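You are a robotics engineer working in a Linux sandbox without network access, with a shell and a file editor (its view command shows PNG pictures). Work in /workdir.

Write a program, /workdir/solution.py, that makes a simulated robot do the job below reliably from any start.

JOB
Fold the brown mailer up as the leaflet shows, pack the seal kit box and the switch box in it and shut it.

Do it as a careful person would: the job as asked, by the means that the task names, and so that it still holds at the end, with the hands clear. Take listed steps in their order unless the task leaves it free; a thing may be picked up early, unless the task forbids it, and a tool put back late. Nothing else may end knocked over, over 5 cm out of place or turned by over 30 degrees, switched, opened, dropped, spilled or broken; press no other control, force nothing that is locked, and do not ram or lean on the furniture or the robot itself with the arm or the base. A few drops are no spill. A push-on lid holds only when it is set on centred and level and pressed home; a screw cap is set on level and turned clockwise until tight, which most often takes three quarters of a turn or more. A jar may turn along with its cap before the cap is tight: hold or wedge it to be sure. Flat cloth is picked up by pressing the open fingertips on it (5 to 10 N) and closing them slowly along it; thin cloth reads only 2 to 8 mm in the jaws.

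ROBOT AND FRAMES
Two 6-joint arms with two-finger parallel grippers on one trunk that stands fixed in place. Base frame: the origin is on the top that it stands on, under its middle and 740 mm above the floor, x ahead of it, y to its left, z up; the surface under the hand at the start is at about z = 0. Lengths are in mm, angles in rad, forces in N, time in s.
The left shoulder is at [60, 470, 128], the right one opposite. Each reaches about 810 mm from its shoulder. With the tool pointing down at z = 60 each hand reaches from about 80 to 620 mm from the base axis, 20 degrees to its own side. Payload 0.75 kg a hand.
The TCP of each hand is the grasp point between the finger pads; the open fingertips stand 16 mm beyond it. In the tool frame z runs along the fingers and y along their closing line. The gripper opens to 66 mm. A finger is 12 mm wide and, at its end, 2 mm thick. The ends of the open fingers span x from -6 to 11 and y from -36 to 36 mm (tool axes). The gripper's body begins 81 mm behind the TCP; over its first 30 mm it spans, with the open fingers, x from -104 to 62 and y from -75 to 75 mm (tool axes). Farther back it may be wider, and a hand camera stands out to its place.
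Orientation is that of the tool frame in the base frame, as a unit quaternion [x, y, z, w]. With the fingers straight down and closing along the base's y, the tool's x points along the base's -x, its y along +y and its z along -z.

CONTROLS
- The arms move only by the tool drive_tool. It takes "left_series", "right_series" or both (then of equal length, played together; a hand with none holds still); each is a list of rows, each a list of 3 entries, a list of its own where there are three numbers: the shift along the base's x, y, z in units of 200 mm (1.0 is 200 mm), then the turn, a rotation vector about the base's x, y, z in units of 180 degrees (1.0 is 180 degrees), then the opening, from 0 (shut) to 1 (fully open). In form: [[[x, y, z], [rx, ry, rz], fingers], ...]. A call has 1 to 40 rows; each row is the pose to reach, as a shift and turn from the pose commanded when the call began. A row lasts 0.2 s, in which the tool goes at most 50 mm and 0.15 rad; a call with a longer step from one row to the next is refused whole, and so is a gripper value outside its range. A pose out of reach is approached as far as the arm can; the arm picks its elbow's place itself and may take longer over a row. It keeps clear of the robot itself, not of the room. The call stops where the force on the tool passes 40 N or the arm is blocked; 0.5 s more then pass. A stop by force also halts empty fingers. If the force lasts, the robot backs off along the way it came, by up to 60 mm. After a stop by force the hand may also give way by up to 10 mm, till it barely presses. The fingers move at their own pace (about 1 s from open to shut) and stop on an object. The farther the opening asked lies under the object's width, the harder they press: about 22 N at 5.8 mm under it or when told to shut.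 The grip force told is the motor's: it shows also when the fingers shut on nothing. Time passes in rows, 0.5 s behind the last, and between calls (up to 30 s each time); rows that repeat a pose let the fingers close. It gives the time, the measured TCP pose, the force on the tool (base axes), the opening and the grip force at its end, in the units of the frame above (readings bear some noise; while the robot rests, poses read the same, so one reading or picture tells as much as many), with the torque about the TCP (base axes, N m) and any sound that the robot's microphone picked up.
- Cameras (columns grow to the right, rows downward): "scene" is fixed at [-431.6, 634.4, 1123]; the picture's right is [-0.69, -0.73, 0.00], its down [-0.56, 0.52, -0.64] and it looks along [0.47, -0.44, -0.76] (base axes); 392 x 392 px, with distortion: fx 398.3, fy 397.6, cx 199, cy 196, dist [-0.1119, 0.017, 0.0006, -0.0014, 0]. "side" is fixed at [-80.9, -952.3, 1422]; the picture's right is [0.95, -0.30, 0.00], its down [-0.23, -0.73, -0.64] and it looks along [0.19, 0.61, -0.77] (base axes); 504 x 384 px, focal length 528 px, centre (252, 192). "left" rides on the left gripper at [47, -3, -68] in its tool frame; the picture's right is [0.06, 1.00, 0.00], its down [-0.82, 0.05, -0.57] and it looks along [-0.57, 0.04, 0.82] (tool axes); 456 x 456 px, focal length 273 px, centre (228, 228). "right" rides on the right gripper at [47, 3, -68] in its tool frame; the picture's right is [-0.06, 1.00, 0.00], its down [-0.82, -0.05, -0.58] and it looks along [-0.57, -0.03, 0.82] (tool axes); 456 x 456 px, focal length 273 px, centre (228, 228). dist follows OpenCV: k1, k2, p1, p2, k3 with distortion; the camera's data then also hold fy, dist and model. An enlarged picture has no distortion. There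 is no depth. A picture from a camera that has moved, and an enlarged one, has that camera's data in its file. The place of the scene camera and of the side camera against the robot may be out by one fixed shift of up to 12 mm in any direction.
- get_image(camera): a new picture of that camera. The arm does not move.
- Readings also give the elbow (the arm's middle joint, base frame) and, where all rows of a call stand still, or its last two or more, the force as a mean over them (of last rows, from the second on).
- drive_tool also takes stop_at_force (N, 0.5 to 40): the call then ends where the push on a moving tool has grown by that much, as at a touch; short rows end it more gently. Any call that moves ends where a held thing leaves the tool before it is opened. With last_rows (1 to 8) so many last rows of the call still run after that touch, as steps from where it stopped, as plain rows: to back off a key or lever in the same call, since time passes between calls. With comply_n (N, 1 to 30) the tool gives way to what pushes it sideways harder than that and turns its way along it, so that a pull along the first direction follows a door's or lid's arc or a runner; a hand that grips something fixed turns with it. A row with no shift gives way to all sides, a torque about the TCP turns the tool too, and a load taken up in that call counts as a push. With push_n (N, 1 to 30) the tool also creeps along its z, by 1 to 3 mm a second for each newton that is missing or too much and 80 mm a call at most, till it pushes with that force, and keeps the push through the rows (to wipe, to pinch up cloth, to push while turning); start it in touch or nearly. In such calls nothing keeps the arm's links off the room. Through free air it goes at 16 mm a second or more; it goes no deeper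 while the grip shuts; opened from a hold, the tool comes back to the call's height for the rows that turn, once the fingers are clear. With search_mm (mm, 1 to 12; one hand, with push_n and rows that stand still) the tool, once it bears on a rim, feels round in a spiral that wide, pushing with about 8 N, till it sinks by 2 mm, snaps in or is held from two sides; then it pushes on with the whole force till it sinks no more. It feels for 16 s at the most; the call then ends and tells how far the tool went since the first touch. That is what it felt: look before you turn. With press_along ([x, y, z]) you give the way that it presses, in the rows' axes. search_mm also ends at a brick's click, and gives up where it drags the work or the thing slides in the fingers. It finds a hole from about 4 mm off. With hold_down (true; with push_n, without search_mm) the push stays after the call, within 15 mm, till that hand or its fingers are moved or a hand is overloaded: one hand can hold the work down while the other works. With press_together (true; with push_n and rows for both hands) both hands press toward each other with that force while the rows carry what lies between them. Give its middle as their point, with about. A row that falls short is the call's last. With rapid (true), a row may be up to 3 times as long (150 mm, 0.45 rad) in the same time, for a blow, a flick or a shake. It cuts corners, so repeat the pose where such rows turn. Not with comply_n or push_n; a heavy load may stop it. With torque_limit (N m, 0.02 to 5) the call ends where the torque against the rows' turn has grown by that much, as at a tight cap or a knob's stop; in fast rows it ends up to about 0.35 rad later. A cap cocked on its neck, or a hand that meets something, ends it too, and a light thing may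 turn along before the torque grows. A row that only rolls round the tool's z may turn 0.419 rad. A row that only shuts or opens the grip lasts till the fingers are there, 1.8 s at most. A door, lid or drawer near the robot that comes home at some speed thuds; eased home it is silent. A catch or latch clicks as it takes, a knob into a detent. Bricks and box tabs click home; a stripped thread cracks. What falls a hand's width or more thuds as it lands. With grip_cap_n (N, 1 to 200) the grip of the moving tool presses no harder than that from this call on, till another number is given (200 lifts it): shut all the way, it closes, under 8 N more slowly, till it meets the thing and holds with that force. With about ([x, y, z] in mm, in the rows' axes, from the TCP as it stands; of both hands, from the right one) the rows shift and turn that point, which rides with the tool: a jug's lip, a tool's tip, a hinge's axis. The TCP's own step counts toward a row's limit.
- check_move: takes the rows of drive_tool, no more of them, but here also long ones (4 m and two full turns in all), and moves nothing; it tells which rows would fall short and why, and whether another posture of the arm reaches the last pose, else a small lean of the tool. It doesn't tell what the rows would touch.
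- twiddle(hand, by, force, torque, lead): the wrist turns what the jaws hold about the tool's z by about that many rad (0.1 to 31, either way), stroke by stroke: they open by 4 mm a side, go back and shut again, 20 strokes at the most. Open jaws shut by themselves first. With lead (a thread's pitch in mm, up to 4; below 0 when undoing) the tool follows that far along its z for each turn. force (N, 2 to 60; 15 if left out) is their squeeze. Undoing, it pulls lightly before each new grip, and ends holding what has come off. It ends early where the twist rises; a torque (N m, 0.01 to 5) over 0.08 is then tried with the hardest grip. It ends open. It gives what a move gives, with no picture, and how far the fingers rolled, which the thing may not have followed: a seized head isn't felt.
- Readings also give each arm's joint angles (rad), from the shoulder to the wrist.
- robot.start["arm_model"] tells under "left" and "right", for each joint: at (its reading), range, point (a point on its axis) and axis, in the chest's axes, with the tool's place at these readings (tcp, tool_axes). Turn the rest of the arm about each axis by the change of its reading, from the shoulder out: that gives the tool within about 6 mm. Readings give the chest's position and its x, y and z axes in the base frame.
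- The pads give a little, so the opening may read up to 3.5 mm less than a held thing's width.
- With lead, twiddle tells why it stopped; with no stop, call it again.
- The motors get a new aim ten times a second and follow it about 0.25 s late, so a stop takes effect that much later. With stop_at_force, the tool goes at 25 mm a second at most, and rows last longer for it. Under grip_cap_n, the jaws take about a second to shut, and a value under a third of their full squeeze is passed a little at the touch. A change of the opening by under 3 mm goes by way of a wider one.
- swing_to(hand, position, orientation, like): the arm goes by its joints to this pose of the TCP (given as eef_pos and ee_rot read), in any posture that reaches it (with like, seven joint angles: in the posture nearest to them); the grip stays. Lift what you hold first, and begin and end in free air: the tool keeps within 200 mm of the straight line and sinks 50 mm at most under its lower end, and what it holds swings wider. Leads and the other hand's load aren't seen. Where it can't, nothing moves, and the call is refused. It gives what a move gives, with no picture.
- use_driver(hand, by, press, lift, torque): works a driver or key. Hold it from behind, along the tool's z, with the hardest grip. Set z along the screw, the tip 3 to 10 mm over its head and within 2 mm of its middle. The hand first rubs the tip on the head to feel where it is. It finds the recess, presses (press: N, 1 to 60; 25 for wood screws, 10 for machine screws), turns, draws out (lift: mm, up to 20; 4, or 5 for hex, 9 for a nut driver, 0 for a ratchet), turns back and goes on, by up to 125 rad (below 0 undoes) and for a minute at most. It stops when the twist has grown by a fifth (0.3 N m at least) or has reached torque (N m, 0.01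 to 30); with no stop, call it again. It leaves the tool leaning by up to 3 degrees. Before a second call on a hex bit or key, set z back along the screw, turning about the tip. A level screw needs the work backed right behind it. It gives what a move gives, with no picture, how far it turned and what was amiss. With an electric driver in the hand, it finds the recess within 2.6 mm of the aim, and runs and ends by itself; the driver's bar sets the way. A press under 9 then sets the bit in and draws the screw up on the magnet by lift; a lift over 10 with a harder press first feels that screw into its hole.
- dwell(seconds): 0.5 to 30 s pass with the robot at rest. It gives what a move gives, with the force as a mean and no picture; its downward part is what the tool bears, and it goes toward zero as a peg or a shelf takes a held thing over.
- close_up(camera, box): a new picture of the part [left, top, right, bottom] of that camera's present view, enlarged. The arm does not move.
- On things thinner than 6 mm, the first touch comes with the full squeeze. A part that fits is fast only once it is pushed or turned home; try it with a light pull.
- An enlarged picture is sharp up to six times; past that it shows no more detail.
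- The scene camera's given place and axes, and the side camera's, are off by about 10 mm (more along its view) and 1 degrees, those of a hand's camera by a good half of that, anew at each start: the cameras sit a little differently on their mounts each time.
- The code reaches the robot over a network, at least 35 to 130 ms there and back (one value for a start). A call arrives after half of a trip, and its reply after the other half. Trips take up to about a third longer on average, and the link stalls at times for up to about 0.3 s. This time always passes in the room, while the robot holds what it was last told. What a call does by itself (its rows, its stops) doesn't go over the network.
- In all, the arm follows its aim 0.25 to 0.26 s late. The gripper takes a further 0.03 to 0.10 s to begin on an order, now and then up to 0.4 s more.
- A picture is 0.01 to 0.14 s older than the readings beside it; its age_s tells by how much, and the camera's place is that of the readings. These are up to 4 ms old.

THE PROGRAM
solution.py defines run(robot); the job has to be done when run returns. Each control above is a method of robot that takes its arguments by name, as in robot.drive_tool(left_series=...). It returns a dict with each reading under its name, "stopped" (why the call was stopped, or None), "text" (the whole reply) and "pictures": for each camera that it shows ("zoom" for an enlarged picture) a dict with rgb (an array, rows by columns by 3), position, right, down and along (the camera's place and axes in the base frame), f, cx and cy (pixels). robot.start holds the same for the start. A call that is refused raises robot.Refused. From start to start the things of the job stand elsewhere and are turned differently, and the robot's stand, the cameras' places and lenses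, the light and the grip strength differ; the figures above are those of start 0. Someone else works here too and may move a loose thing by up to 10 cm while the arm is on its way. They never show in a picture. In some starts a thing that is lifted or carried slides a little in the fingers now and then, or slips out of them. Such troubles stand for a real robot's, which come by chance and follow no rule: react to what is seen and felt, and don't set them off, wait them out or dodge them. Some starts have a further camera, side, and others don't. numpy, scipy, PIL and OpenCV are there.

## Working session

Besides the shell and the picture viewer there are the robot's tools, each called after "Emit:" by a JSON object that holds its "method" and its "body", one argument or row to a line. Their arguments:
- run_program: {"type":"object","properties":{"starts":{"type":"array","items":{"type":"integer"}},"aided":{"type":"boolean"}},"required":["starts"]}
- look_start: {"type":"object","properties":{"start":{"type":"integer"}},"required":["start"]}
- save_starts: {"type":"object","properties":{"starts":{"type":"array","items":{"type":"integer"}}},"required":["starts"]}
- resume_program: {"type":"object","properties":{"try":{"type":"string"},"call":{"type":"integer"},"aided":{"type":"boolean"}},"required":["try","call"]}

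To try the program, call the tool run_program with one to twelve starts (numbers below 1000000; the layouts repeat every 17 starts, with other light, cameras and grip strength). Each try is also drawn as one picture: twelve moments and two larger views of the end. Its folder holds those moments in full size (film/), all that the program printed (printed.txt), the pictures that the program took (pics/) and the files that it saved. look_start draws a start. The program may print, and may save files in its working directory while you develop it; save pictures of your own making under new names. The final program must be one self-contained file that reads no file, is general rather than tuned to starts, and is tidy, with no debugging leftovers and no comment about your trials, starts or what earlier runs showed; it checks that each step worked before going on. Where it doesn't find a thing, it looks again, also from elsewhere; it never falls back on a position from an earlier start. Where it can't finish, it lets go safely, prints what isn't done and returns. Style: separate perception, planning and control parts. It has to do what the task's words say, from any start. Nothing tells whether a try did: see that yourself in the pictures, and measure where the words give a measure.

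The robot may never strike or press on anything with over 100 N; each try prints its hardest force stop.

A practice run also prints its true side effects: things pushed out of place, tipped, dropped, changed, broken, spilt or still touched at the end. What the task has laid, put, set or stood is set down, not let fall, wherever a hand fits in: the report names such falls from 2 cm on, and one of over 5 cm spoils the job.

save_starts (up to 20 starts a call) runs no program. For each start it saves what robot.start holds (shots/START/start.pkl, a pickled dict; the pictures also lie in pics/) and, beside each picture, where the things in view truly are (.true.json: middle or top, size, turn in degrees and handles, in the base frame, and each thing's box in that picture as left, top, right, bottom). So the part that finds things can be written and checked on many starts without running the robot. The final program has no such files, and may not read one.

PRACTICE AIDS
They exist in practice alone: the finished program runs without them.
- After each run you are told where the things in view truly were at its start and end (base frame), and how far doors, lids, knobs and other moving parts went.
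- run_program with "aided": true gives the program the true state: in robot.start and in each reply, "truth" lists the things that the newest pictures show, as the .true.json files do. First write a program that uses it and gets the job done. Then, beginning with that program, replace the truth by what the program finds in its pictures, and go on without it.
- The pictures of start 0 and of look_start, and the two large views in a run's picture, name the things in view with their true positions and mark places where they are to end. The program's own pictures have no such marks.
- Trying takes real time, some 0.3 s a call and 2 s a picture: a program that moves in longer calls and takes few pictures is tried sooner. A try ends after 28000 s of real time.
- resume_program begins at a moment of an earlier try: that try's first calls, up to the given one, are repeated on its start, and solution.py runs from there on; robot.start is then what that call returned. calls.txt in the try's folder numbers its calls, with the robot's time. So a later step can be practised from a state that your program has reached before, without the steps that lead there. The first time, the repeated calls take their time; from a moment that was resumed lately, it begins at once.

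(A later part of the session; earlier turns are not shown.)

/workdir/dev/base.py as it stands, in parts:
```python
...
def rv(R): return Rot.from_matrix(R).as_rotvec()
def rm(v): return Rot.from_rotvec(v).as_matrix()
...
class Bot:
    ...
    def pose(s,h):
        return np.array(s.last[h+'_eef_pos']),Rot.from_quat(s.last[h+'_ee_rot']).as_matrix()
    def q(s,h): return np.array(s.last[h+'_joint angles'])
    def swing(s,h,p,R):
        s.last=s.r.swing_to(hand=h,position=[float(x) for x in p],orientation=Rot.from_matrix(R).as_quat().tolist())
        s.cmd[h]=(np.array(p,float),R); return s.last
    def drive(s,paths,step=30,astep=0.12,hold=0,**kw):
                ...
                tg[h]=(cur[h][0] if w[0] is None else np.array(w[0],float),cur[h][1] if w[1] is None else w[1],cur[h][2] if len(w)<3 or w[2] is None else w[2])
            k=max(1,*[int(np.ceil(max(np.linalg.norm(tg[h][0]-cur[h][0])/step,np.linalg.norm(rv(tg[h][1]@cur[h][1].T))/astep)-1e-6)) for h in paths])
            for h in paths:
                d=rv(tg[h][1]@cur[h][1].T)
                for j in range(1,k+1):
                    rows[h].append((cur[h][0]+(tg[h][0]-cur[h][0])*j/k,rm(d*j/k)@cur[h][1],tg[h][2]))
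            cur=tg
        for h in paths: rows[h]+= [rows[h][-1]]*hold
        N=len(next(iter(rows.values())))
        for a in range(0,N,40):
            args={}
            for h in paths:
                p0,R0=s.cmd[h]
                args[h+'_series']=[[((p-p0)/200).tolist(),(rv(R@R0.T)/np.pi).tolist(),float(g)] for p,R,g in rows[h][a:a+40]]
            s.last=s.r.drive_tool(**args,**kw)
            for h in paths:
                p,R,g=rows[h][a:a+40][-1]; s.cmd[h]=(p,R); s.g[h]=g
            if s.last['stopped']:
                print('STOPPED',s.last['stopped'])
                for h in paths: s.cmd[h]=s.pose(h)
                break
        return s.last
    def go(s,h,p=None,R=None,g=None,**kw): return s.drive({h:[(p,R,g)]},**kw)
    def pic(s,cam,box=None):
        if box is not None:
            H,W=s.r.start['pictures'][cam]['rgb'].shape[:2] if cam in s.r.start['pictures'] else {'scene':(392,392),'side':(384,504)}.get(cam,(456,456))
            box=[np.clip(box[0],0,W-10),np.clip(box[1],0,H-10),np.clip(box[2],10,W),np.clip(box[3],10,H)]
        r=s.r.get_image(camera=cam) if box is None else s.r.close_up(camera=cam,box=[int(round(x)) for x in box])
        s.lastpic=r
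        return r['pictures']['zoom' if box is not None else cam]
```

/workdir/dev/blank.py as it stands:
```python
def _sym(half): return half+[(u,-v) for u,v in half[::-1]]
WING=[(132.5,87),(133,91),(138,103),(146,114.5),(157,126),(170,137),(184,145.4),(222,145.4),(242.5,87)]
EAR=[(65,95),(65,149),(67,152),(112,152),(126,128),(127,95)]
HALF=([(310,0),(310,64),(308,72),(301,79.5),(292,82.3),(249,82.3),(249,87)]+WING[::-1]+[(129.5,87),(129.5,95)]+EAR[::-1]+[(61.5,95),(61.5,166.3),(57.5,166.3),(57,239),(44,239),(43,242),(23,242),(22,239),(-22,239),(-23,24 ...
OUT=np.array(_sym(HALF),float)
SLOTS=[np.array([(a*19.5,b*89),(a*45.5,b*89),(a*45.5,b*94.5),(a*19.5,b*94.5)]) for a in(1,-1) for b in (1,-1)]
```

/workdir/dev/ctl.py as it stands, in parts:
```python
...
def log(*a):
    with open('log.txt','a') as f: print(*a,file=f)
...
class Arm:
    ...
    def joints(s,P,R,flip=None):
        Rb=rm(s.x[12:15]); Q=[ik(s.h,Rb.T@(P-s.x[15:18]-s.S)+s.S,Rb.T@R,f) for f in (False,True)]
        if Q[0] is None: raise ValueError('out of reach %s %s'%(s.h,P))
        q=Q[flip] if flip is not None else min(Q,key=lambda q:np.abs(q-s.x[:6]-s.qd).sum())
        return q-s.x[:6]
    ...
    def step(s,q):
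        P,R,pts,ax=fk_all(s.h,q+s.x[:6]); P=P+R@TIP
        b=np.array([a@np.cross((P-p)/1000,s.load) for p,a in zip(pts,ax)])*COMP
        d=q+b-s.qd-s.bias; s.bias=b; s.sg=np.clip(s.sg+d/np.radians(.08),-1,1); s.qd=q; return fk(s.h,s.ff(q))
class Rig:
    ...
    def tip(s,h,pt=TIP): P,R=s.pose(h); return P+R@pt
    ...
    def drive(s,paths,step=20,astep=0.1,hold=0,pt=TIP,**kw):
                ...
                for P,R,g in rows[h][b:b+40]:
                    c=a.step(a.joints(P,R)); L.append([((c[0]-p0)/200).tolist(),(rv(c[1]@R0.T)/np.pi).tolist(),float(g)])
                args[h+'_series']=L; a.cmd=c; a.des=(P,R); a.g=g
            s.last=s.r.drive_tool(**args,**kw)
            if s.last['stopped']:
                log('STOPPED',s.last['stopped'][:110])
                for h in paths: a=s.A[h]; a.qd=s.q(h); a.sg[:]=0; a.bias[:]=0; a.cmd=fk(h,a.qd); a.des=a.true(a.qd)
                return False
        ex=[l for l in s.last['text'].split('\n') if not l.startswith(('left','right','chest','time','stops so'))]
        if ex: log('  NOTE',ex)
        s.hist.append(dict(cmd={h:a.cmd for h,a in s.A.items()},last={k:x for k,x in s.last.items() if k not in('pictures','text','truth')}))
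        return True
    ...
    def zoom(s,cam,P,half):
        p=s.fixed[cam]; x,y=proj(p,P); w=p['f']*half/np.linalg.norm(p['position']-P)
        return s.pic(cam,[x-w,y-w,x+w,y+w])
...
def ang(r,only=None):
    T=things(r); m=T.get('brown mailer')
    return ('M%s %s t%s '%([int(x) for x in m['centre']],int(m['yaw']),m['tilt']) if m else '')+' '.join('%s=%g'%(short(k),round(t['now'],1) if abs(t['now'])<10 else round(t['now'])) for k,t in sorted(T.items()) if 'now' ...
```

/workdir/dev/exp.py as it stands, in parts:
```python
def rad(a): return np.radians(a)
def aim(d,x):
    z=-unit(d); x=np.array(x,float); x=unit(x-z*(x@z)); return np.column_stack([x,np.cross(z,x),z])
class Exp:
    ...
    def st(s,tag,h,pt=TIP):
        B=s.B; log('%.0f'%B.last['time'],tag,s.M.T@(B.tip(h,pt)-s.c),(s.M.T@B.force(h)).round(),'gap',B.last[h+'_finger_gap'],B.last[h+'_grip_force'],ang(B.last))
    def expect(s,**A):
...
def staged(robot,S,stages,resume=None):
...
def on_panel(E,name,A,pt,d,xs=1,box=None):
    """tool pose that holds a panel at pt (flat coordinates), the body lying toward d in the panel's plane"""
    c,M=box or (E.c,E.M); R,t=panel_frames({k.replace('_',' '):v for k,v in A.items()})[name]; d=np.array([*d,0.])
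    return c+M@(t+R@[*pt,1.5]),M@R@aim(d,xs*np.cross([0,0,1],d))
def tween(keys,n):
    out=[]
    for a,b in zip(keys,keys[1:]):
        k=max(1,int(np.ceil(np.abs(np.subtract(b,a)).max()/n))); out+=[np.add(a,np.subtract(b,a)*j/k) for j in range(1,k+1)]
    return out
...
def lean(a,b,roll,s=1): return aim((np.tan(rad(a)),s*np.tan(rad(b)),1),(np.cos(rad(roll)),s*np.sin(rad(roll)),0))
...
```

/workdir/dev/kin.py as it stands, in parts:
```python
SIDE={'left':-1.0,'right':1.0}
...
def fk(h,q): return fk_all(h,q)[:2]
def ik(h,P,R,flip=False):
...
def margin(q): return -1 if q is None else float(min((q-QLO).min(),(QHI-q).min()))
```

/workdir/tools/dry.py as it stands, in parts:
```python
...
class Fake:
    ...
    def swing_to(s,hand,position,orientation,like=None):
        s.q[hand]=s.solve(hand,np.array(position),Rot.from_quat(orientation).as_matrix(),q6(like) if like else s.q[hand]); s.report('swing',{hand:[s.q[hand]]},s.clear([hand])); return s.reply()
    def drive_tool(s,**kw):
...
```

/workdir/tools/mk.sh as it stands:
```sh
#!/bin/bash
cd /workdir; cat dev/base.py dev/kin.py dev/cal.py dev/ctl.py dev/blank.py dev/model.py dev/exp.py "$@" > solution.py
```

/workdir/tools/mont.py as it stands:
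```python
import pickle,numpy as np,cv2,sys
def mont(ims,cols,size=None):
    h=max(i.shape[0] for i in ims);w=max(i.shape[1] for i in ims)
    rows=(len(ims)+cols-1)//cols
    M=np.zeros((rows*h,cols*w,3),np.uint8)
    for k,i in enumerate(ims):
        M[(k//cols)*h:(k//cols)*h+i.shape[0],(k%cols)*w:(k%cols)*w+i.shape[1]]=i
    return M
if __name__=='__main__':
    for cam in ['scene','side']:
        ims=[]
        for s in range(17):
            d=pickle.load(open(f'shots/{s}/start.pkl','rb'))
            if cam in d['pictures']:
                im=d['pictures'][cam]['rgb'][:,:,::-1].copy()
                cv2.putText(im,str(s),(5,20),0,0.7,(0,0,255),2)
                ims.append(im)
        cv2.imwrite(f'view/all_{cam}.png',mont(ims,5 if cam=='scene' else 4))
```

```bash
cd /workdir; sed -E 's/ [a-z]{2,3}=-?0\.[0-9]//g' runs/019_start4/log.txt | cut -c1-200 | tail -22; echo; sed -E 's/ [a-z]{2,3}=-?0\.[0-9]//g' runs/020_start4/log.txt | cut -c1-200; ls runs/019_start4 runs/019_start4/pics; cat tools/show.py
```

```text
192 open [89.5 88.5  9.5] [ 0. -1. -2.] gap 65.9 0.1 M[179, 149, 2] -87 t0 fw=85 lbe=8.7 lfe=-1
193 up [89.7 90.8 30. ] [-1.  1. -3.] gap 65.9 0.1 M[179, 149, 2] -87 t0 fw=85 lbe=8.7 lfe=-1
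196 hover [89.9 94.3  3. ] [1. 1. 2.] gap 62.7 0.0 M[179, 149, 2] -87 t0 fw=85 lbe=8.7 lfe=-1
198 in [90.2 88.9  3.8] [-2.  4.  1.] gap 62.7 0.0 M[179, 149, 2] -87 t0 fw=85 lbe=8.7 lfe=-1
198 load [89.4 89.5  2.2] [ 3. -2. 10.] gap 62.9 1.3 M[179, 149, 2] -87 t0 fw=85 lbe=8.7 lfe=-1
199 grip [88.5 89.5  2.1] [ 1. -1. 11.] gap 61.5 7.8 M[179, 150, 2] -87 t0 fw=85 lbe=8.8 lfe=-1
201 amax [89.1 87.3  0.9] [-2.  8. 10.] gap 54.7 2.3 M[179, 145, 2] -87 t0 fw=85 lbe=53 lfe=-1
202 open [90.  88.9  8. ] [-0.  0. -2.] gap 66.0 0.1 M[179, 144, 2] -87 t0 fw=85 lbe=23 lfe=-1
203 up [89.8 91.1 29.8] [ 0.  0. -3.] gap 66.0 0.1 M[179, 144, 2] -87 t0 fw=85 lbe=23 lfe=-1
#### s_back at call 85
214 fork [ 93.8 119.2  28.3] [1. 1. 2.] gap 66.0 0.1 M[179, 144, 2] -87 t0 fw=85 lbe=23 lfe=-1
216 pinched [ 93.1 116.2  28.8] [-1. -1.  7.] gap 2.4 28.2 M[179, 137, 2] -87 t0 fw=85 lbe=44 lfe=-1
218 (20, 40) [ 82.9 122.5  35.1] [ 4. -0.  1.] gap 2.0 28.1 M[181, 139, 2] -86 t0 bw=18 fw=85 lbe=39 lfe=-1
220 (45, 20) [ 75.8 128.5  33.3] [ 3. -1. -2.] gap 2.2 27.9 M[181, 138, 2] -86 t1 bw=41 fw=85 lbe=19 lfe=-1
222 (90, 0) [ 62.1 130.5  34.1] [ 4.  0. -2.] gap 2.0 27.7 M[180, 139, 2] -87 t1 bw=87 fw=85 lfe=-1
226 moved [ 60.7 131.2  33.7] [-3.  3.  2.] gap 1.6 28.0 M[189, 40, 3] -120 t1 bw=89 fw=85 lbe=30 lfe=-1
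229 over [ 42.2 129.2  29.4] [-0.  0.  4.] gap 2.3 28.0 M[185, 17, 5] -112 t4 bw=135 fw=84 lbe=-1 lfe=-1 liw=1.2 lwt=1.1 rbe=-1.4
250 dwell [ 41.2 130.4  27.1] [ 1. -1.  3.] gap 2.3 28.5 M[185, 18, 4] -112 t2 bw=135 fw=84 lfe=-1 liw=1.2 lwt=1.1 rbe=-1.6
270 dwell [ 40.5 131.3  25.1] [ 0. -0.  2.] gap 2.3 28.4 M[184, 18, 3] -111 t2 bw=136 fw=84 lbe=-1.1 liw=1.1 lwt=1.1 rbe=-1.8
276 free [ 64.1 130.3  36.3] [-0.  0.  0.] gap 32.8 0.1 M[222, 5, 11] -95 t4 bw=77 fw=84 lbe=8.1 liw=1.1 low=2.2 lwt=1.1 rbe=-1.3
277 away [ 62.9 178.4  69.3] [ 4. -3. -3.] gap 32.8 0.0 M[222, 5, 11] -95 t4 bw=77 lbe=8.1 liw=1.1 low=2.2 lwt=1.1 rbe=-1.3
#### s_end at call 105

#### s_park at call 85
213 box [  15.1 -316.2    3.5] [ 1. -0.  6.] gap 44.4 13.5 M[179, 145, 2] -87 t0 fw=85 lbe=24 lfe=-1
#### s_back at call 91
228 fork [ 97.8 123.   30.5] [ 2. -0.  2.] gap 65.7 0.0 M[179, 145, 2] -87 t0 fw=85 lbe=24 lfe=-1
231 pinched [ 96.6 121.   30.6] [-0. -0.  5.] gap 2.3 28.2 M[178, 139, 2] -87 t0 fw=85 lbe=43 lfe=-1
234 up [ 68.6 132.   40.6] [ 4. -0.  0.] gap 2.3 28.3 M[180, 140, 2] -86 t1 bw=52 fw=85 lbe=22 lfe=-1
238 moved [ 70.  135.3  41.1] [2. 2. 3.] gap 1.9 28.3 M[230, 26, 2] -102 t0 bw=53 fw=85 lbe=24 lfe=-1
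241 over [ 49.6 130.3  37.6] [ 3. -0. -1.] gap 1.9 27.8 M[231, 19, 4] -105 t1 bw=112 fw=84 lbe=8.9 lfe=-1 low=-2.2
262 dwell [ 48.  131.2  38.4] [ 1. -1. -2.] gap 2.1 27.7 M[230, 20, 5] -104 t2 bw=112 fw=84 lbe=8.9 lfe=-1 low=-2.2
267 free [ 75.2 135.5  40.7] [-1. -1. -1.] gap 33.2 0.0 M[272, -4, 2] -84 t0 bw=55 fw=84 lbe=17 lfe=-1 liw=1.1 lwt=1
269 away [ 79.3 203.1  99.5] [-0.  0. -3.] gap 33.2 0.1 M[272, -4, 2] -84 t0 bw=55 lbe=17 lfe=-1 liw=1.1 lwt=1
#### s_move at call 102
275 pinched [-63.3  40.2  38.1] [-2.  1.  5.] gap 2.0 28.0 M[273, -4, 2] -84 t0 bw=54 fw=85 lbe=17 lfe=-1 liw=1.1 lwt=1 rfe=-1
280 moved [-74.5  39.6 132.4] [ 0. -0. -3.] gap 32.9 0.1 M[241, 0, 2] -90 t0 bw=54 fw=83 lbe=17 lfe=-1 liw=1 lwt=1 rfe=-1
#### s_rears at call 108
285 hold [ -9.4 114.2   1.9] [ 3. -5. 10.] gap 0.2 21.9 M[241, 0, 2] -90 t0 bw=54 fw=83 lbe=17 lfe=-1 liw=1 lwt=1 rfe=-1
290 behind [ -91.3 -134.3   28.3] [ 1. -0.  2.] gap 14.7 0.1 M[241, 0, 2] -90 t0 bw=54 fw=84 lbe=17 liw=1 lwt=1
292 ear70 [ -32.5 -119.1   34.9] [-5. -8.  3.] gap 0.0 20.8 M[251, 3, 3] -86 t1 bw=54 fw=109 lbe=17 lfe=-1 liw=1 low=1.1 lwt=1 rfe=16 riw=1.4 row=-4.1 rwt=1.6
294 ear158 [-41.8 -49.5  35.8] [-1. -5.  0.] gap 0.0 21.1 M[261, 7, 2] -81 t0 bw=54 fw=100 lbe=17 lfe=-1.4 liw=1 rfe=4.6 rwt=1.2
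299 off [ -23.5 -125.7  126.1] [ 0.  0. -3.] gap 0.0 20.7 M[261, 7, 2] -81 t0 bw=54 fw=85 lbe=17 lfe=-1.4 liw=1 rfe=4.6 riw=1.2 rwt=1.1
302 behind [ 111.7 -118.1   17. ] [-3. -3.  2.] gap 0.0 20.5 M[261, 7, 2] -81 t0 fw=85 lbe=17 lfe=-1.4 liw=1 rbe=-6.3 rfe=4.6 riw=1.1 rwt=1.1
304 ear30 [  87.  -125.5   35.4] [ 1.  0. -3.] gap 0.0 20.6 M[261, 7, 2] -81 t0 fw=85 lbe=17 lfe=-1.4 liw=1 rbe=-1.3 rfe=4.6 riw=1.1 rwt=1.1
runs/019_start4:
calls.txt
ck_s_back.pkl
ck_s_back_.pkl
ck_s_earspan.pkl
ck_s_end.pkl
film
film.png
log.txt
pics
printed.txt
solution.py

runs/019_start4/pics:
118_zoom.json
118_zoom.png
119_zoom.json
119_zoom.png
123_zoom.json
123_zoom.png
124_zoom.json
124_zoom.png
132_zoom.json
132_zoom.png
133_zoom.json
133_zoom.png
import sys,glob,cv2,os; sys.path.insert(0,'/workdir/tools')
from mont import mont
# usage: show.py run cols scale [pattern|indices]
run=sorted(glob.glob(f'/workdir/runs/{int(sys.argv[1]):03d}_*'))[0]
cols=int(sys.argv[2]); sc=float(sys.argv[3])
fs=sorted(f for f in glob.glob(run+'/pics/*.png') if not os.path.basename(f).startswith('000'))
if len(sys.argv)>4:
    a=sys.argv[4]
    if a[0].isalpha(): fs=[f for f in fs if any(x in os.path.basename(f) for x in a.split(','))]
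    else: fs=eval('fs['+a+']')
if len(sys.argv)>5: fs=eval('fs['+sys.argv[5]+']')
ims=[]
for f in fs:
    im=cv2.resize(cv2.imread(f),None,fx=sc,fy=sc,interpolation=cv2.INTER_AREA)
    cv2.putText(im,os.path.basename(f)[:-4],(3,14),0,0.45,(0,0,255),1); ims.append(im)
print(len(ims)); cv2.imwrite('/workdir/view/a.png',mont(ims,cols))
```

View /workdir/runs/020_start4/film.png

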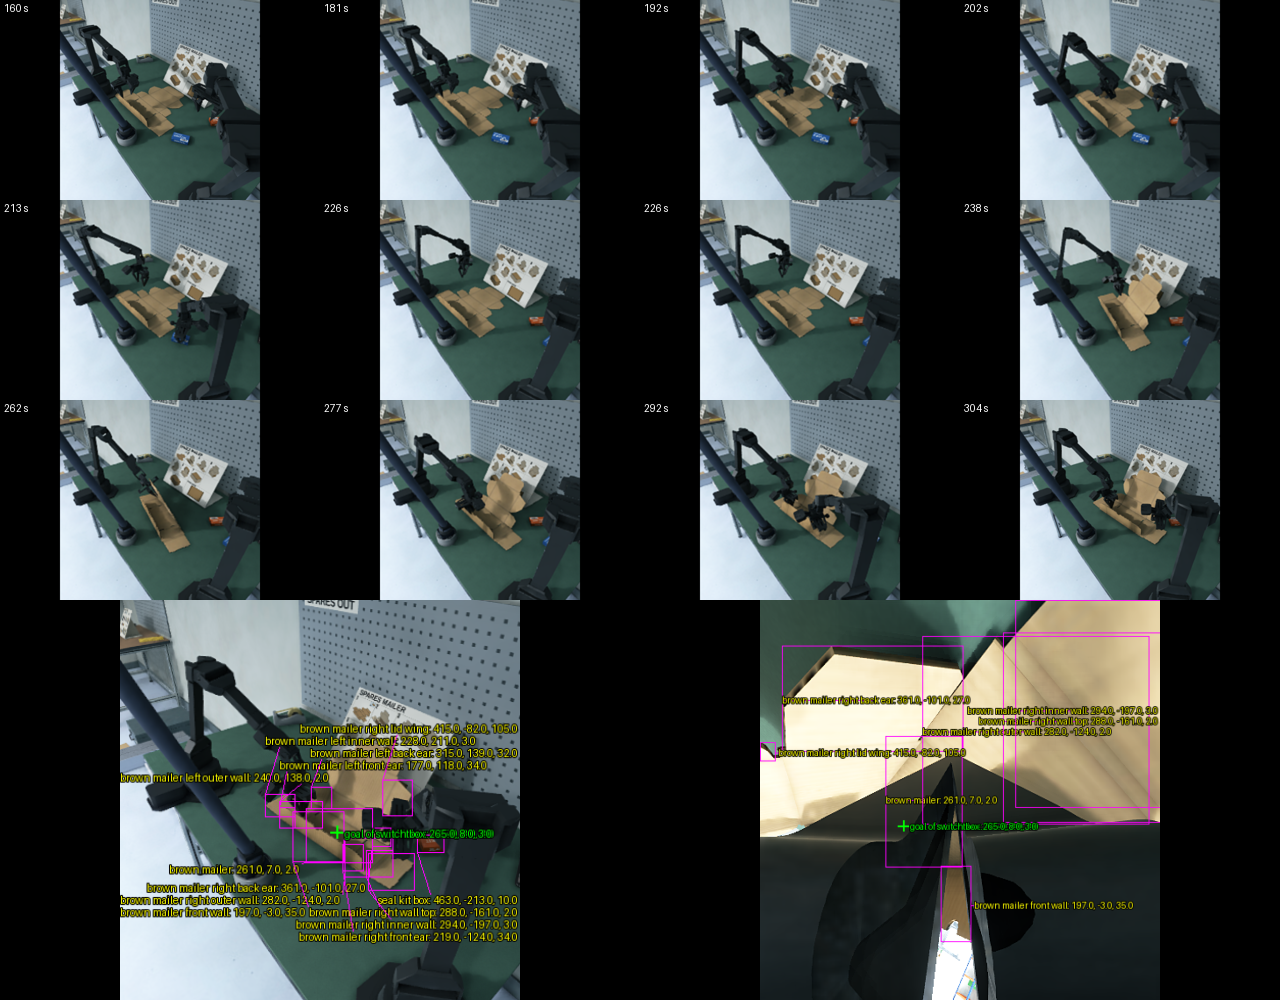

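```bash
cd /workdir; python - <<'E'
import re
s=open('dev/ctl.py').read()
old=s[s.index("        N=len(next(iter(rows.values())))\n        for b in range(0,N,40):\n            args={}; end={}"):s.index("            s.last=s.r.drive_tool(**args,**kw)\n            if s.last['stopped']:\n                log(")]
new='''        N=len(next(iter(rows.values()))); cm={h:[] for h in paths}; prev={h:s.A[h].cmd for h in paths}
        for i in range(N):
            c={h:s.A[h].step(s.A[h].joints(*rows[h][i][:2])) for h in paths}
            k=max(int(max(np.linalg.norm(c[h][0]-prev[h][0])/48,np.linalg.norm(rv(c[h][1]@prev[h][1].T))/.145))+1 for h in paths)
            for h in paths:
                d=rv(c[h][1]@prev[h][1].T)
                cm[h]+=[(prev[h][0]+(c[h][0]-prev[h][0])*j/k,rm(d*j/k)@prev[h][1],rows[h][i]) for j in range(1,k+1)]
            prev=c
        N=len(next(iter(cm.values())))
        for b in range(0,N,40):
            args={}
            for h in paths:
                a=s.A[h]; p0,R0=a.cmd; part=cm[h][b:b+40]
                args[h+'_series']=[[((p-p0)/200).tolist(),(rv(R@R0.T)/np.pi).tolist(),float(w[2])] for p,R,w in part]
                a.cmd=part[-1][:2]; a.des=part[-1][2][:2]; a.g=part[-1][2][2]
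'''
s=s.replace(old,new)
s=s.replace("ex=[l for l in s.last['text'].split('\\n') if not l.startswith(('left','right','chest','time','stops so'))]","ex=[l for l in s.last['text'].split('\\n') if not l.startswith(('left_','right_','chest','time','stops so'))]")
open('dev/ctl.py','w').write(s)
s=open('dev/exp.py').read()
s=s.replace("""'gap',B.last[h+'_finger_gap'],B.last[h+'_grip_force'],ang(B.last))""","""'gap',B.last[h+'_finger_gap'],B.last[h+'_grip_force'],'e%.0f/%.0f'%(np.linalg.norm(B.pose(h)[0]-B.A[h].des[0]),np.degrees(np.linalg.norm(rv(B.pose(h)[1].T@B.A[h].des[1])))),ang(B.last))""")
open('dev/exp.py','w').write(s)
s=open('dev/base.py').read()
s=s.replace("if 'now' in t and abs(t['now'])>0.25)","if 'now' in t and abs(t['now'])>1.7)")
open('dev/base.py','w').write(s)
E
cat > dev/e11.py <<'E'
def s_back(E):
    B=E.B; h='left'; be=rad(41); d=(np.sin(be),np.cos(be)); p0=np.array([61.5+36,95+40])
    def pp(th,ep,back=0,box=None): return on_panel(E,'left back ear',dict(back=th,left_back_ear=ep),p0+back*np.array(d),d,-1,box)
    B.go(h,B.tip(h)+[0,0,40]); B.swing(h,*pp(12,46,100)); B.drive({h:[(*pp(0,46,50),1),(*pp(0,46),1)]}); E.st('fork',h)
    B.go(h,None,None,0,hold=5,grip_cap_n=200); E.st('pinched',h); B.pic('left')
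    K=[(0,46),(22,38),(45,30),(68,16),(90,2)]
    for a,b in zip(K,K[1:]):
        B.drive({h:[pp(*k) for k in tween([a,b],6)]},astep=.14); E.st(str(b),h); log(np.array2string(B.q(h),precision=2)); B.pic('left')
    B.zoom('scene',B.tip(h),80); B.zoom('side',B.tip(h),80)
def run(robot): staged(robot,4,[s_back],('020_start4','s_back'))
E
tools/mk.sh dev/e11.py; python tools/dry.py 4; tail -20 runs/020_start4/calls.txt | cut -c1-200
```

```text
92 drive2  l q=[ 0.8 -0.2  2.1 -0.   1.3 -2.3] marg 0.76 |q4| 1.12 step 0.08 
93 swing  l q=[0.1 0.2 2.  0.6 1.6 2.7] marg 0.33 |q4| 1.59 step 0.00 
94 drive6  l q=[0.2 0.4 2.1 0.7 1.4 2.7] marg 0.30 |q4| 1.43 step 0.07 
95 drive6  l q=[0.2 0.4 2.1 0.7 1.4 2.7] marg 0.35 |q4| 1.43 step 0.00 left back ear:11(l.finger)
96 drive4  l q=[0.2 0.1 2.3 0.8 1.2 2.4] marg 0.35 |q4| 1.19 step 0.10 
97 drive4  l q=[ 0.2 -0.1  2.6  1.   1.   2. ] marg 0.56 |q4| 0.96 step 0.11 
98 drive4  l q=[ 0.2 -0.2  2.7  1.2  0.9  1.3] marg 0.40 |q4| 0.88 step 0.17 base:34(l.d405)
99 drive4  l q=[ 0.2 -0.2  2.8  1.3  0.8  0.7] marg 0.32 |q4| 0.84 step 0.16 
100 264.6 s drive_tool
101 267.1 s drive_tool
102 268.8 s drive_tool
103 271.2 s swing_to
104 273.1 s drive_tool
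105 275.3 s drive_tool
106 276.7 s drive_tool
107 278.6 s drive_tool
108 280.2 s drive_tool
109 282.4 s swing_to
110 284.2 s drive_tool
111 285.1 s drive_tool
112 287.4 s swing_to
113 289.5 s drive_tool
114 291.6 s drive_tool
115 293.9 s drive_tool
116 296.5 s dwell
117 298.7 s drive_tool
118 302.2 s drive_tool
119 303.8 s drive_tool
```

Emit:
{"method": "resume_program", "body": {
  "try": "020_start4",
  "call": 91,
  "aided": true
}}

```text
start 4: the program ran to its end; ended at 237 s after 15 calls; force stops 0; side effects: sp box left back ear is still touched; picture: runs/021_start4/film.png
truly, at the start (base frame, mm): brown mailer middle [162.0, 155.0, 2.0], turned -86.0 degrees; seal kit box middle [463.0, -213.0, 10.0], turned 146.0 degrees; brown mailer inside top [166.0, 155.0, 3.0], turned -86.0 degrees; switch box middle [209.0, -170.0, 11.0], turned -57.0 degrees; brown mailer lid middle [351.0, 169.0, 2.0], turned to -0.0 degrees (shut 90.0, open 0.0); brown mailer tuck flap middle [441.0, 176.0, 2.0], turned to -0.0 degrees (shut 90.0, open 0.0); brown mailer right lid wing middle [360.0, 57.0, 2.0], turned to 0.0 degrees (shut 90.0, open 0.0); mailer leaflet middle [592.0, 127.0, 133.0], turned -91.0 degrees; brown mailer left lid wing middle [343.0, 281.0, 2.0], turned to 0.0 degrees (shut 90.0, open 0.0); brown mailer back wall middle [257.0, 162.0, 2.0], turned to -0.0 degrees (shut 90.0, open 0.0); brown mailer right back ear middle [265.0, 40.0, 2.0], turned to 0.0 degrees (shut 90.0, open 0.0); brown mailer left back ear middle [247.0, 284.0, 2.0], turned to 0.0 degrees (shut 90.0, open 0.0); brown mailer right inner wall middle [177.0, -51.0, 2.0], turned to 0.0 degrees (shut 90.0, open 0.0); brown mailer right wall top middle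 [175.0, -15.0, 2.0], turned to 0.0 degrees (shut 90.0, open 0.0); brown mailer right outer wall middle [172.0, 23.0, 2.0], turned to 0.0 degrees (shut 90.0, open 0.0); brown mailer left outer wall middle [152.0, 287.0, 2.0], turned to 0.0 degrees (shut 90.0, open 0.0)
truly, at the end (base frame, mm): brown mailer middle [180.0, 140.0, 2.0], turned -86.0 degrees; seal kit box middle [463.0, -213.0, 10.0], turned 146.0 degrees; brown mailer inside top [184.0, 140.0, 4.0], turned -86.0 degrees; switch box middle [399.0, -341.0, 11.0], turned 0.0 degrees; brown mailer left back ear middle [245.0, 265.0, 35.0], turned to 22.4 degrees (shut 90.0, open 0.0); brown mailer left outer wall middle [172.0, 272.0, 2.0], turned to 0.0 degrees (shut 90.0, open 0.0); brown mailer left wall top middle [169.0, 310.0, 2.0], turned to 0.0 degrees (shut 90.0, open 0.0); brown mailer left lid wing middle [312.0, 262.0, 105.0], turned to 0.2 degrees (shut 90.0, open 0.0); brown mailer left inner wall middle [167.0, 346.0, 2.0], turned to 0.0 degrees (shut 90.0, open 0.0); brown mailer left front ear middle [107.0, 258.0, 34.0], turned to -1.0 degrees (shut 90.0, open 0.0); brown mailer back wall middle [263.0, 146.0, 30.0], turned to 51.8 degrees (shut 90.0, open 0.0); brown mailer lid middle [320.0, 150.0, 104.0], turned to -0.0 degrees (shut 90.0, open 0.0); brown mailer front wall middle [116.0, 136.0, 35.0], turned to 84.9 degrees (shut 90.0, open 0.0); stapler arm middle [581.0, -425.0, 41.0], turned to -0.0 degrees (shut 0.0, open 9.0); brown mailer tuck flap middle [374.0, 153.0, 176.0], turned to 0.0 degrees (shut 90.0, open 0.0); stapler middle [580.0, -425.0, 16.0], turned 20.0 degrees
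truly, parts that move: brown mailer lid turns from 90 (shut) to 0 (open) degrees: -0 at the start, -0 to 0.1 on the way, -0 at the end; brown mailer tuck flap turns from 90 (shut) to 0 (open) degrees: -0 at the start, -0 to -0 on the way, 0 at the end; brown mailer right lid wing turns from 90 (shut) to 0 (open) degrees: 0 at the start, 0 to 0.1 on the way, 0.1 at the end; brown mailer left lid wing turns from 90 (shut) to 0 (open) degrees: 0 at the start, 0 to 0.2 on the way, 0.2 at the end; brown mailer back wall turns from 90 (shut) to 0 (open) degrees: -0 at the start, -0 to 51.8 on the way, 51.8 at the end; brown mailer right back ear turns from 90 (shut) to 0 (open) degrees: 0 at the start, 0 to 0.1 on the way, 0.1 at the end; brown mailer left back ear turns from 90 (shut) to 0 (open) degrees: 0 at the start, 0 to 42.9 on the way, 22.4 at the end; brown mailer right inner wall turns from 90 (shut) to 0 (open) degrees: 0 at the start, 0 to 0 on the way, -0 at the end
```

```bash
cd /workdir; cat runs/021_start4/log.txt | cut -c1-200; python tools/show.py 21 4 0.7
```

```text
#### s_back at call 91
  NOTE ["left joints allow a turn about the tool's z of: [0.698, -5.236]"]
  NOTE ["left joints allow a turn about the tool's z of: [5.76, -0.349]"]
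228 fork [ 97.7 123.1  30.7] [ 1. -1.  2.] gap 65.7 0.1 e1/0 M[179, 145, 2] -87 t0 fw=85 lbe=24 lfe=-1
  NOTE ["left joints allow a turn about the tool's z of: [5.76, -0.349]"]
231 pinched [ 96.1 121.1  30.4] [0. 0. 6.] gap 2.1 27.7 e2/1 M[178, 139, 2] -87 t0 fw=85 lbe=43 lfe=-1
  NOTE ["left joints allow a turn about the tool's z of: [5.411, -0.524]"]
232 (22, 38) [ 85.4 126.8  38.5] [ 3. -1. -1.] gap 2.1 28.2 e1/0 M[181, 140, 2] -86 t1 bw=19 fw=85 lbe=37 lfe=-1
[0.22 0.14 2.32 0.81 1.2  2.4 ]
  NOTE ["left joints allow a turn about the tool's z of: [5.061, -1.047]"]
234 (45, 30) [ 72.5 129.8  41.6] [ 3. -0.  0.] gap 2.1 27.4 e1/1 M[180, 140, 2] -86 t1 bw=42 fw=85 lbe=29 lfe=-1
[ 0.23 -0.09  2.55  0.95  0.97  2.  ]
  NOTE ["left hand out of reach, approached as far as the arm can: row 3 (row 3: the arm would meet the robot's body; short by 4.0 mm and 0.14 rad)", "left joints allow a turn about the tool's z of: [
236 (68, 16) [ 68.9 132.1  40.2] [ 3. -0. -0.] gap 2.1 28.0 e5/16 M[180, 140, 2] -86 t1 bw=52 fw=85 lbe=22 lfe=-1
[ 0.2  -0.13  2.63  1.05  0.92  1.71]
  NOTE ["left hand out of reach, approached as far as the arm can: row 1 (row 1: the arm would meet the robot's body; short by 2.0 mm and 0.105 rad)", "left joints allow a turn about the tool's z of: 
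237 (90, 2) [ 69.  132.   40.7] [ 5. -0. -0.] gap 2.1 27.8 e12/41 M[180, 140, 2] -86 t1 bw=52 fw=85 lbe=22 lfe=-1
[ 0.2  -0.13  2.63  1.05  0.92  1.71]
7
```

View /workdir/view/a.png

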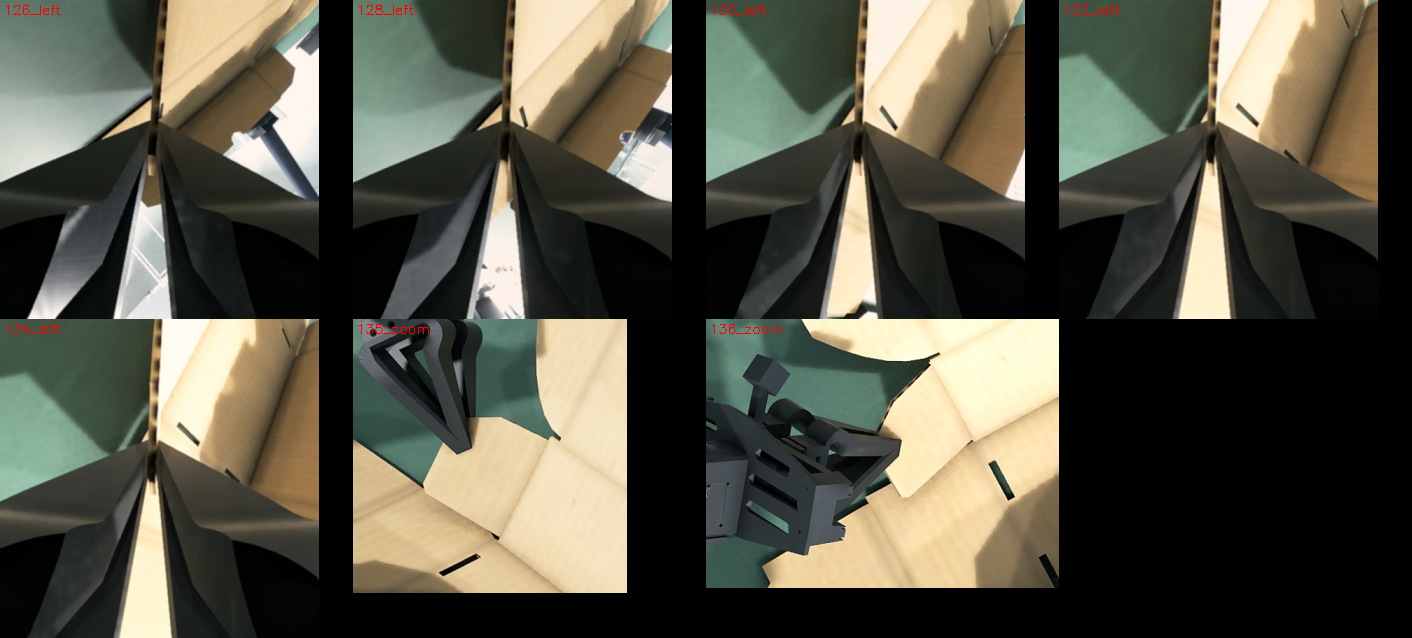

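```bash
cd /workdir; sed -i "s/if not l.startswith(('left_','right_','chest','time','stops so'))\]/if not l.startswith(('left_','right_','chest','time','stops so')) and 'joints allow' not in l]/" dev/ctl.py
cat > dev/e12.py <<'E'
def run(robot):
    B=Rig(robot,{h:np.zeros(18) for h in SIDE}); g=np.random.default_rng(0); data=[]
    def sw(h,q):
        P,R=fk(h,q); B.last=robot.swing_to(hand=h,position=P.tolist(),orientation=Rot.from_matrix(R).as_quat().tolist(),like=[q[0],q[1],0,*q[2:]]); return P,R
    def probe(h,P0,R0,d,r,other):
        n=40; rows=[[(d*(i+1)/n/200).tolist(),(r*(i+1)/n/np.pi).tolist(),G] for i in range(n)]
        t=robot.check_move(**{h+'_series':rows}); data.append(dict(h=h,P=P0,R=R0,d=d,r=r,text=t['text'],q=B.q(h),other=other,g=G))
        if len(data)%25==1: log(t['text'][:700])
    G=1.0
    qr=ik('right',[300,-450,250],aim((0,0,1),(1,0,0))); sw('right',qr)
    for roll in (0,90,180,270):
        for ln in ((0,0),(-30,30),(30,20)):
            R=lean(*ln,roll+25); q=ik('left',[300,300,110],R)
            if margin(q)<.15: continue
            try: P,R=sw('left',q)
            except robot.Refused as e: log('ref',str(e)[:100]); continue
            for k in range(5): probe('left',P,R,np.array([60,470,60])+g.normal(size=3)*[50,50,60]-P,g.normal(size=3)*.2,qr)
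            for k in range(4): probe('left',P,R,np.array([0,0,120])+g.normal(size=3)*[30,30,50]-P,g.normal(size=3)*.2,qr)
    for rroll in (0,90,200):
        sw('left',ik('left',[300,350,200],lean(0,0,20)))
        qr=ik('right',[250,-50,60],lean(0,10,rroll,-1)); sw('right',qr)
        for roll in (0,90,180,270):
            R=lean(0,15,roll+25); q=ik('left',[250,270,90],R)
            if margin(q)<.15: continue
            try: P,R=sw('left',q)
            except robot.Refused as e: log('ref',str(e)[:100]); continue
            for k in range(6): probe('left',P,R,np.array([250,-60,70])+g.normal(size=3)*[60,20,40]-P,g.normal(size=3)*.2,B.q('right'))
    pickle.dump(data,open('guard.pkl','wb'))
E
tools/mk.sh dev/e12.py
```

```text
(no output)
```

Emit:
{"method": "run_program", "body": {
  "starts": [15]
}}

```text
start 15: the program ran to its end; ended at 90 s after 211 calls; force stops 0; side effects: none; picture: runs/022_start15/film.png
truly, at the start (base frame, mm): brown mailer middle [174.0, 175.0, 2.0], turned -104.0 degrees; seal kit box middle [343.0, -131.0, 10.0], turned 17.0 degrees; brown mailer inside top [178.0, 174.0, 3.0], turned -104.0 degrees; switch box middle [274.0, -260.0, 11.0], turned 27.0 degrees; brown mailer right lid wing middle [332.0, 21.0, 2.0], turned to 0.0 degrees (shut 90.0, open 0.0); brown mailer right back ear middle [236.0, 34.0, 2.0], turned to 0.0 degrees (shut 90.0, open 0.0); brown mailer back wall middle [267.0, 152.0, 2.0], turned to -0.0 degrees (shut 90.0, open 0.0); brown mailer left back ear middle [294.0, 272.0, 2.0], turned to 0.0 degrees (shut 90.0, open 0.0); brown mailer lid middle [358.0, 130.0, 2.0], turned to -0.0 degrees (shut 90.0, open 0.0); brown mailer left lid wing middle [385.0, 239.0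, 2.0], turned to 0.0 degrees (shut 90.0, open 0.0); brown mailer left outer wall middle [205.0, 304.0, 2.0], turned to 0.0 degrees (shut 90.0, open 0.0); brown mailer right inner wall middle [125.0, -26.0, 2.0], turned to 0.0 degrees (shut 90.0, open 0.0); brown mailer tuck flap middle [446.0, 109.0, 2.0], turned to -0.0 degrees (shut 90.0, open 0.0); brown mailer right wall top middle [134.0, 10.0, 2.0], turned to 0.0 degrees (shut 90.0, open 0.0); brown mailer right outer wall middle [142.0, 46.0, 2.0], turned to 0.0 degrees (shut 90.0, open 0.0); brown mailer left wall top middle [214.0, 340.0, 2.0], turned to 0.0 degrees (shut 90.0, open 0.0)
truly, at the end (base frame, mm): brown mailer middle [174.0, 175.0, 2.0], turned -104.0 degrees; seal kit box middle [343.0, -131.0, 10.0], turned 17.0 degrees; brown mailer inside top [178.0, 174.0, 3.0], turned -104.0 degrees; switch box middle [274.0, -260.0, 11.0], turned 27.0 degrees; brown mailer left back ear middle [294.0, 272.0, 2.0], turned to 0.0 degrees (shut 90.0, open 0.0); brown mailer right back ear middle [236.0, 34.0, 2.0], turned to 0.0 degrees (shut 90.0, open 0.0); brown mailer left outer wall middle [205.0, 304.0, 2.0], turned to 0.0 degrees (shut 90.0, open 0.0); brown mailer left wall top middle [214.0, 340.0, 2.0], turned to 0.0 degrees (shut 90.0, open 0.0); brown mailer right lid wing middle [332.0, 21.0, 2.0], turned to 0.0 degrees (shut 90.0, open 0.0); brown mailer right inner wall middle [125.0, -26.0, 2.0], turned to 0.0 degrees (shut 90.0, open 0.0); brown mailer left inner wall middle [223.0, 376.0, 2.0], turned to 0.0 degrees (shut 90.0, open 0.0); brown mailer right wall top middle [134.0, 10.0, 2.0], turned to 0.0 degrees (shut 90.0, open 0.0); brown mailer back wall middle [267.0, 152.0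, 2.0], turned to -0.0 degrees (shut 90.0, open 0.0); brown mailer right outer wall middle [142.0, 46.0, 2.0], turned to 0.0 degrees (shut 90.0, open 0.0); brown mailer left lid wing middle [385.0, 239.0, 2.0], turned to 0.0 degrees (shut 90.0, open 0.0); brown mailer left front ear middle [111.0, 316.0, 2.0], turned to -0.0 degrees (shut 90.0, open 0.0)
truly, parts that move: brown mailer right lid wing turns from 90 (shut) to 0 (open) degrees: 0 at the start, 0 to 0 on the way, 0 at the end; brown mailer right back ear turns from 90 (shut) to 0 (open) degrees: 0 at the start, 0 to 0 on the way, 0 at the end; brown mailer back wall turns from 90 (shut) to 0 (open) degrees: -0 at the start, -0 to -0 on the way, -0 at the end; brown mailer left back ear turns from 90 (shut) to 0 (open) degrees: 0 at the start, 0 to 0 on the way, 0 at the end; brown mailer lid turns from 90 (shut) to 0 (open) degrees: -0 at the start, -0 to -0 on the way, -0 at the end; brown mailer left lid wing turns from 90 (shut) to 0 (open) degrees: 0 at the start, 0 to 0 on the way, 0 at the end; brown mailer left outer wall turns from 90 (shut) to 0 (open) degrees: 0 at the start, 0 to 0 on the way, 0 at the end; brown mailer right inner wall turns from 90 (shut) to 0 (open) degrees: 0 at the start, 0 to 0 on the way, 0 at the end
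```

```bash
cd /workdir; cut -c1-500 runs/022_start15/log.txt | head -30; python - <<'E'
import pickle,re,collections
D=pickle.load(open('runs/022_start15/guard.pkl','rb'))
C=collections.Counter()
for d in D:
    m=re.search(r'row (\d+): ([^;]*);',d['text']); C[m.group(2) if m else d['text'][:50]]+=1
print(C)
E
```

```text
left hand would fall short: row 26, 27, 28, 29, 30, 31, 32, 33, 34, 35, 36, 37, 38, 39, 40 (row 26: the arm would meet the robot's body; short by 5.0 mm and 0.0 rad; no clear posture reaches the last pose from here)
left hand would fall short: row 35, 36, 37, 38, 39, 40 (row 35: the arm would meet the robot's body; short by 11.0 mm and 0.0 rad; no clear posture reaches the last pose from here)
every row is in reach
left hand would fall short: row 27, 28, 29, 30, 31, 32, 33, 34, 35, 36, 37, 38, 39, 40 (row 27: the arm would meet the robot's body; short by 7.0 mm and 0.0 rad; no clear posture reaches the last pose from here)
left hand would fall short: row 24, 25, 26, 27, 28, 29, 30, 31, 32, 33, 34, 35, 36, 37, 38, 39, 40 (row 24: the arm would meet the robot's body; short by 3.0 mm and 0.0 rad; no clear posture reaches the last pose from here)
every row is in reach
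left hand would fall short: row 39, 40 (row 39: the arm would meet the other arm; short by 9.0 mm and 0.017 rad; no clear posture reaches the last pose from here; it does with the tool turned by [0.087, -0.209, 0.122] rad about the base axes)
left hand would fall short: row 35, 36, 37, 38, 39, 40 (row 35: joint 6 at its end (1 is at the shoulder); short by 8.0 mm and 0.017 rad; another posture of the arm reaches the last pose)
Counter({"the arm would meet the robot's body": 86, 'the arm would meet the other arm': 49, 'joint 6 at its end (1 is at the shoulder)': 26, 'every row is in reach': 19})
```

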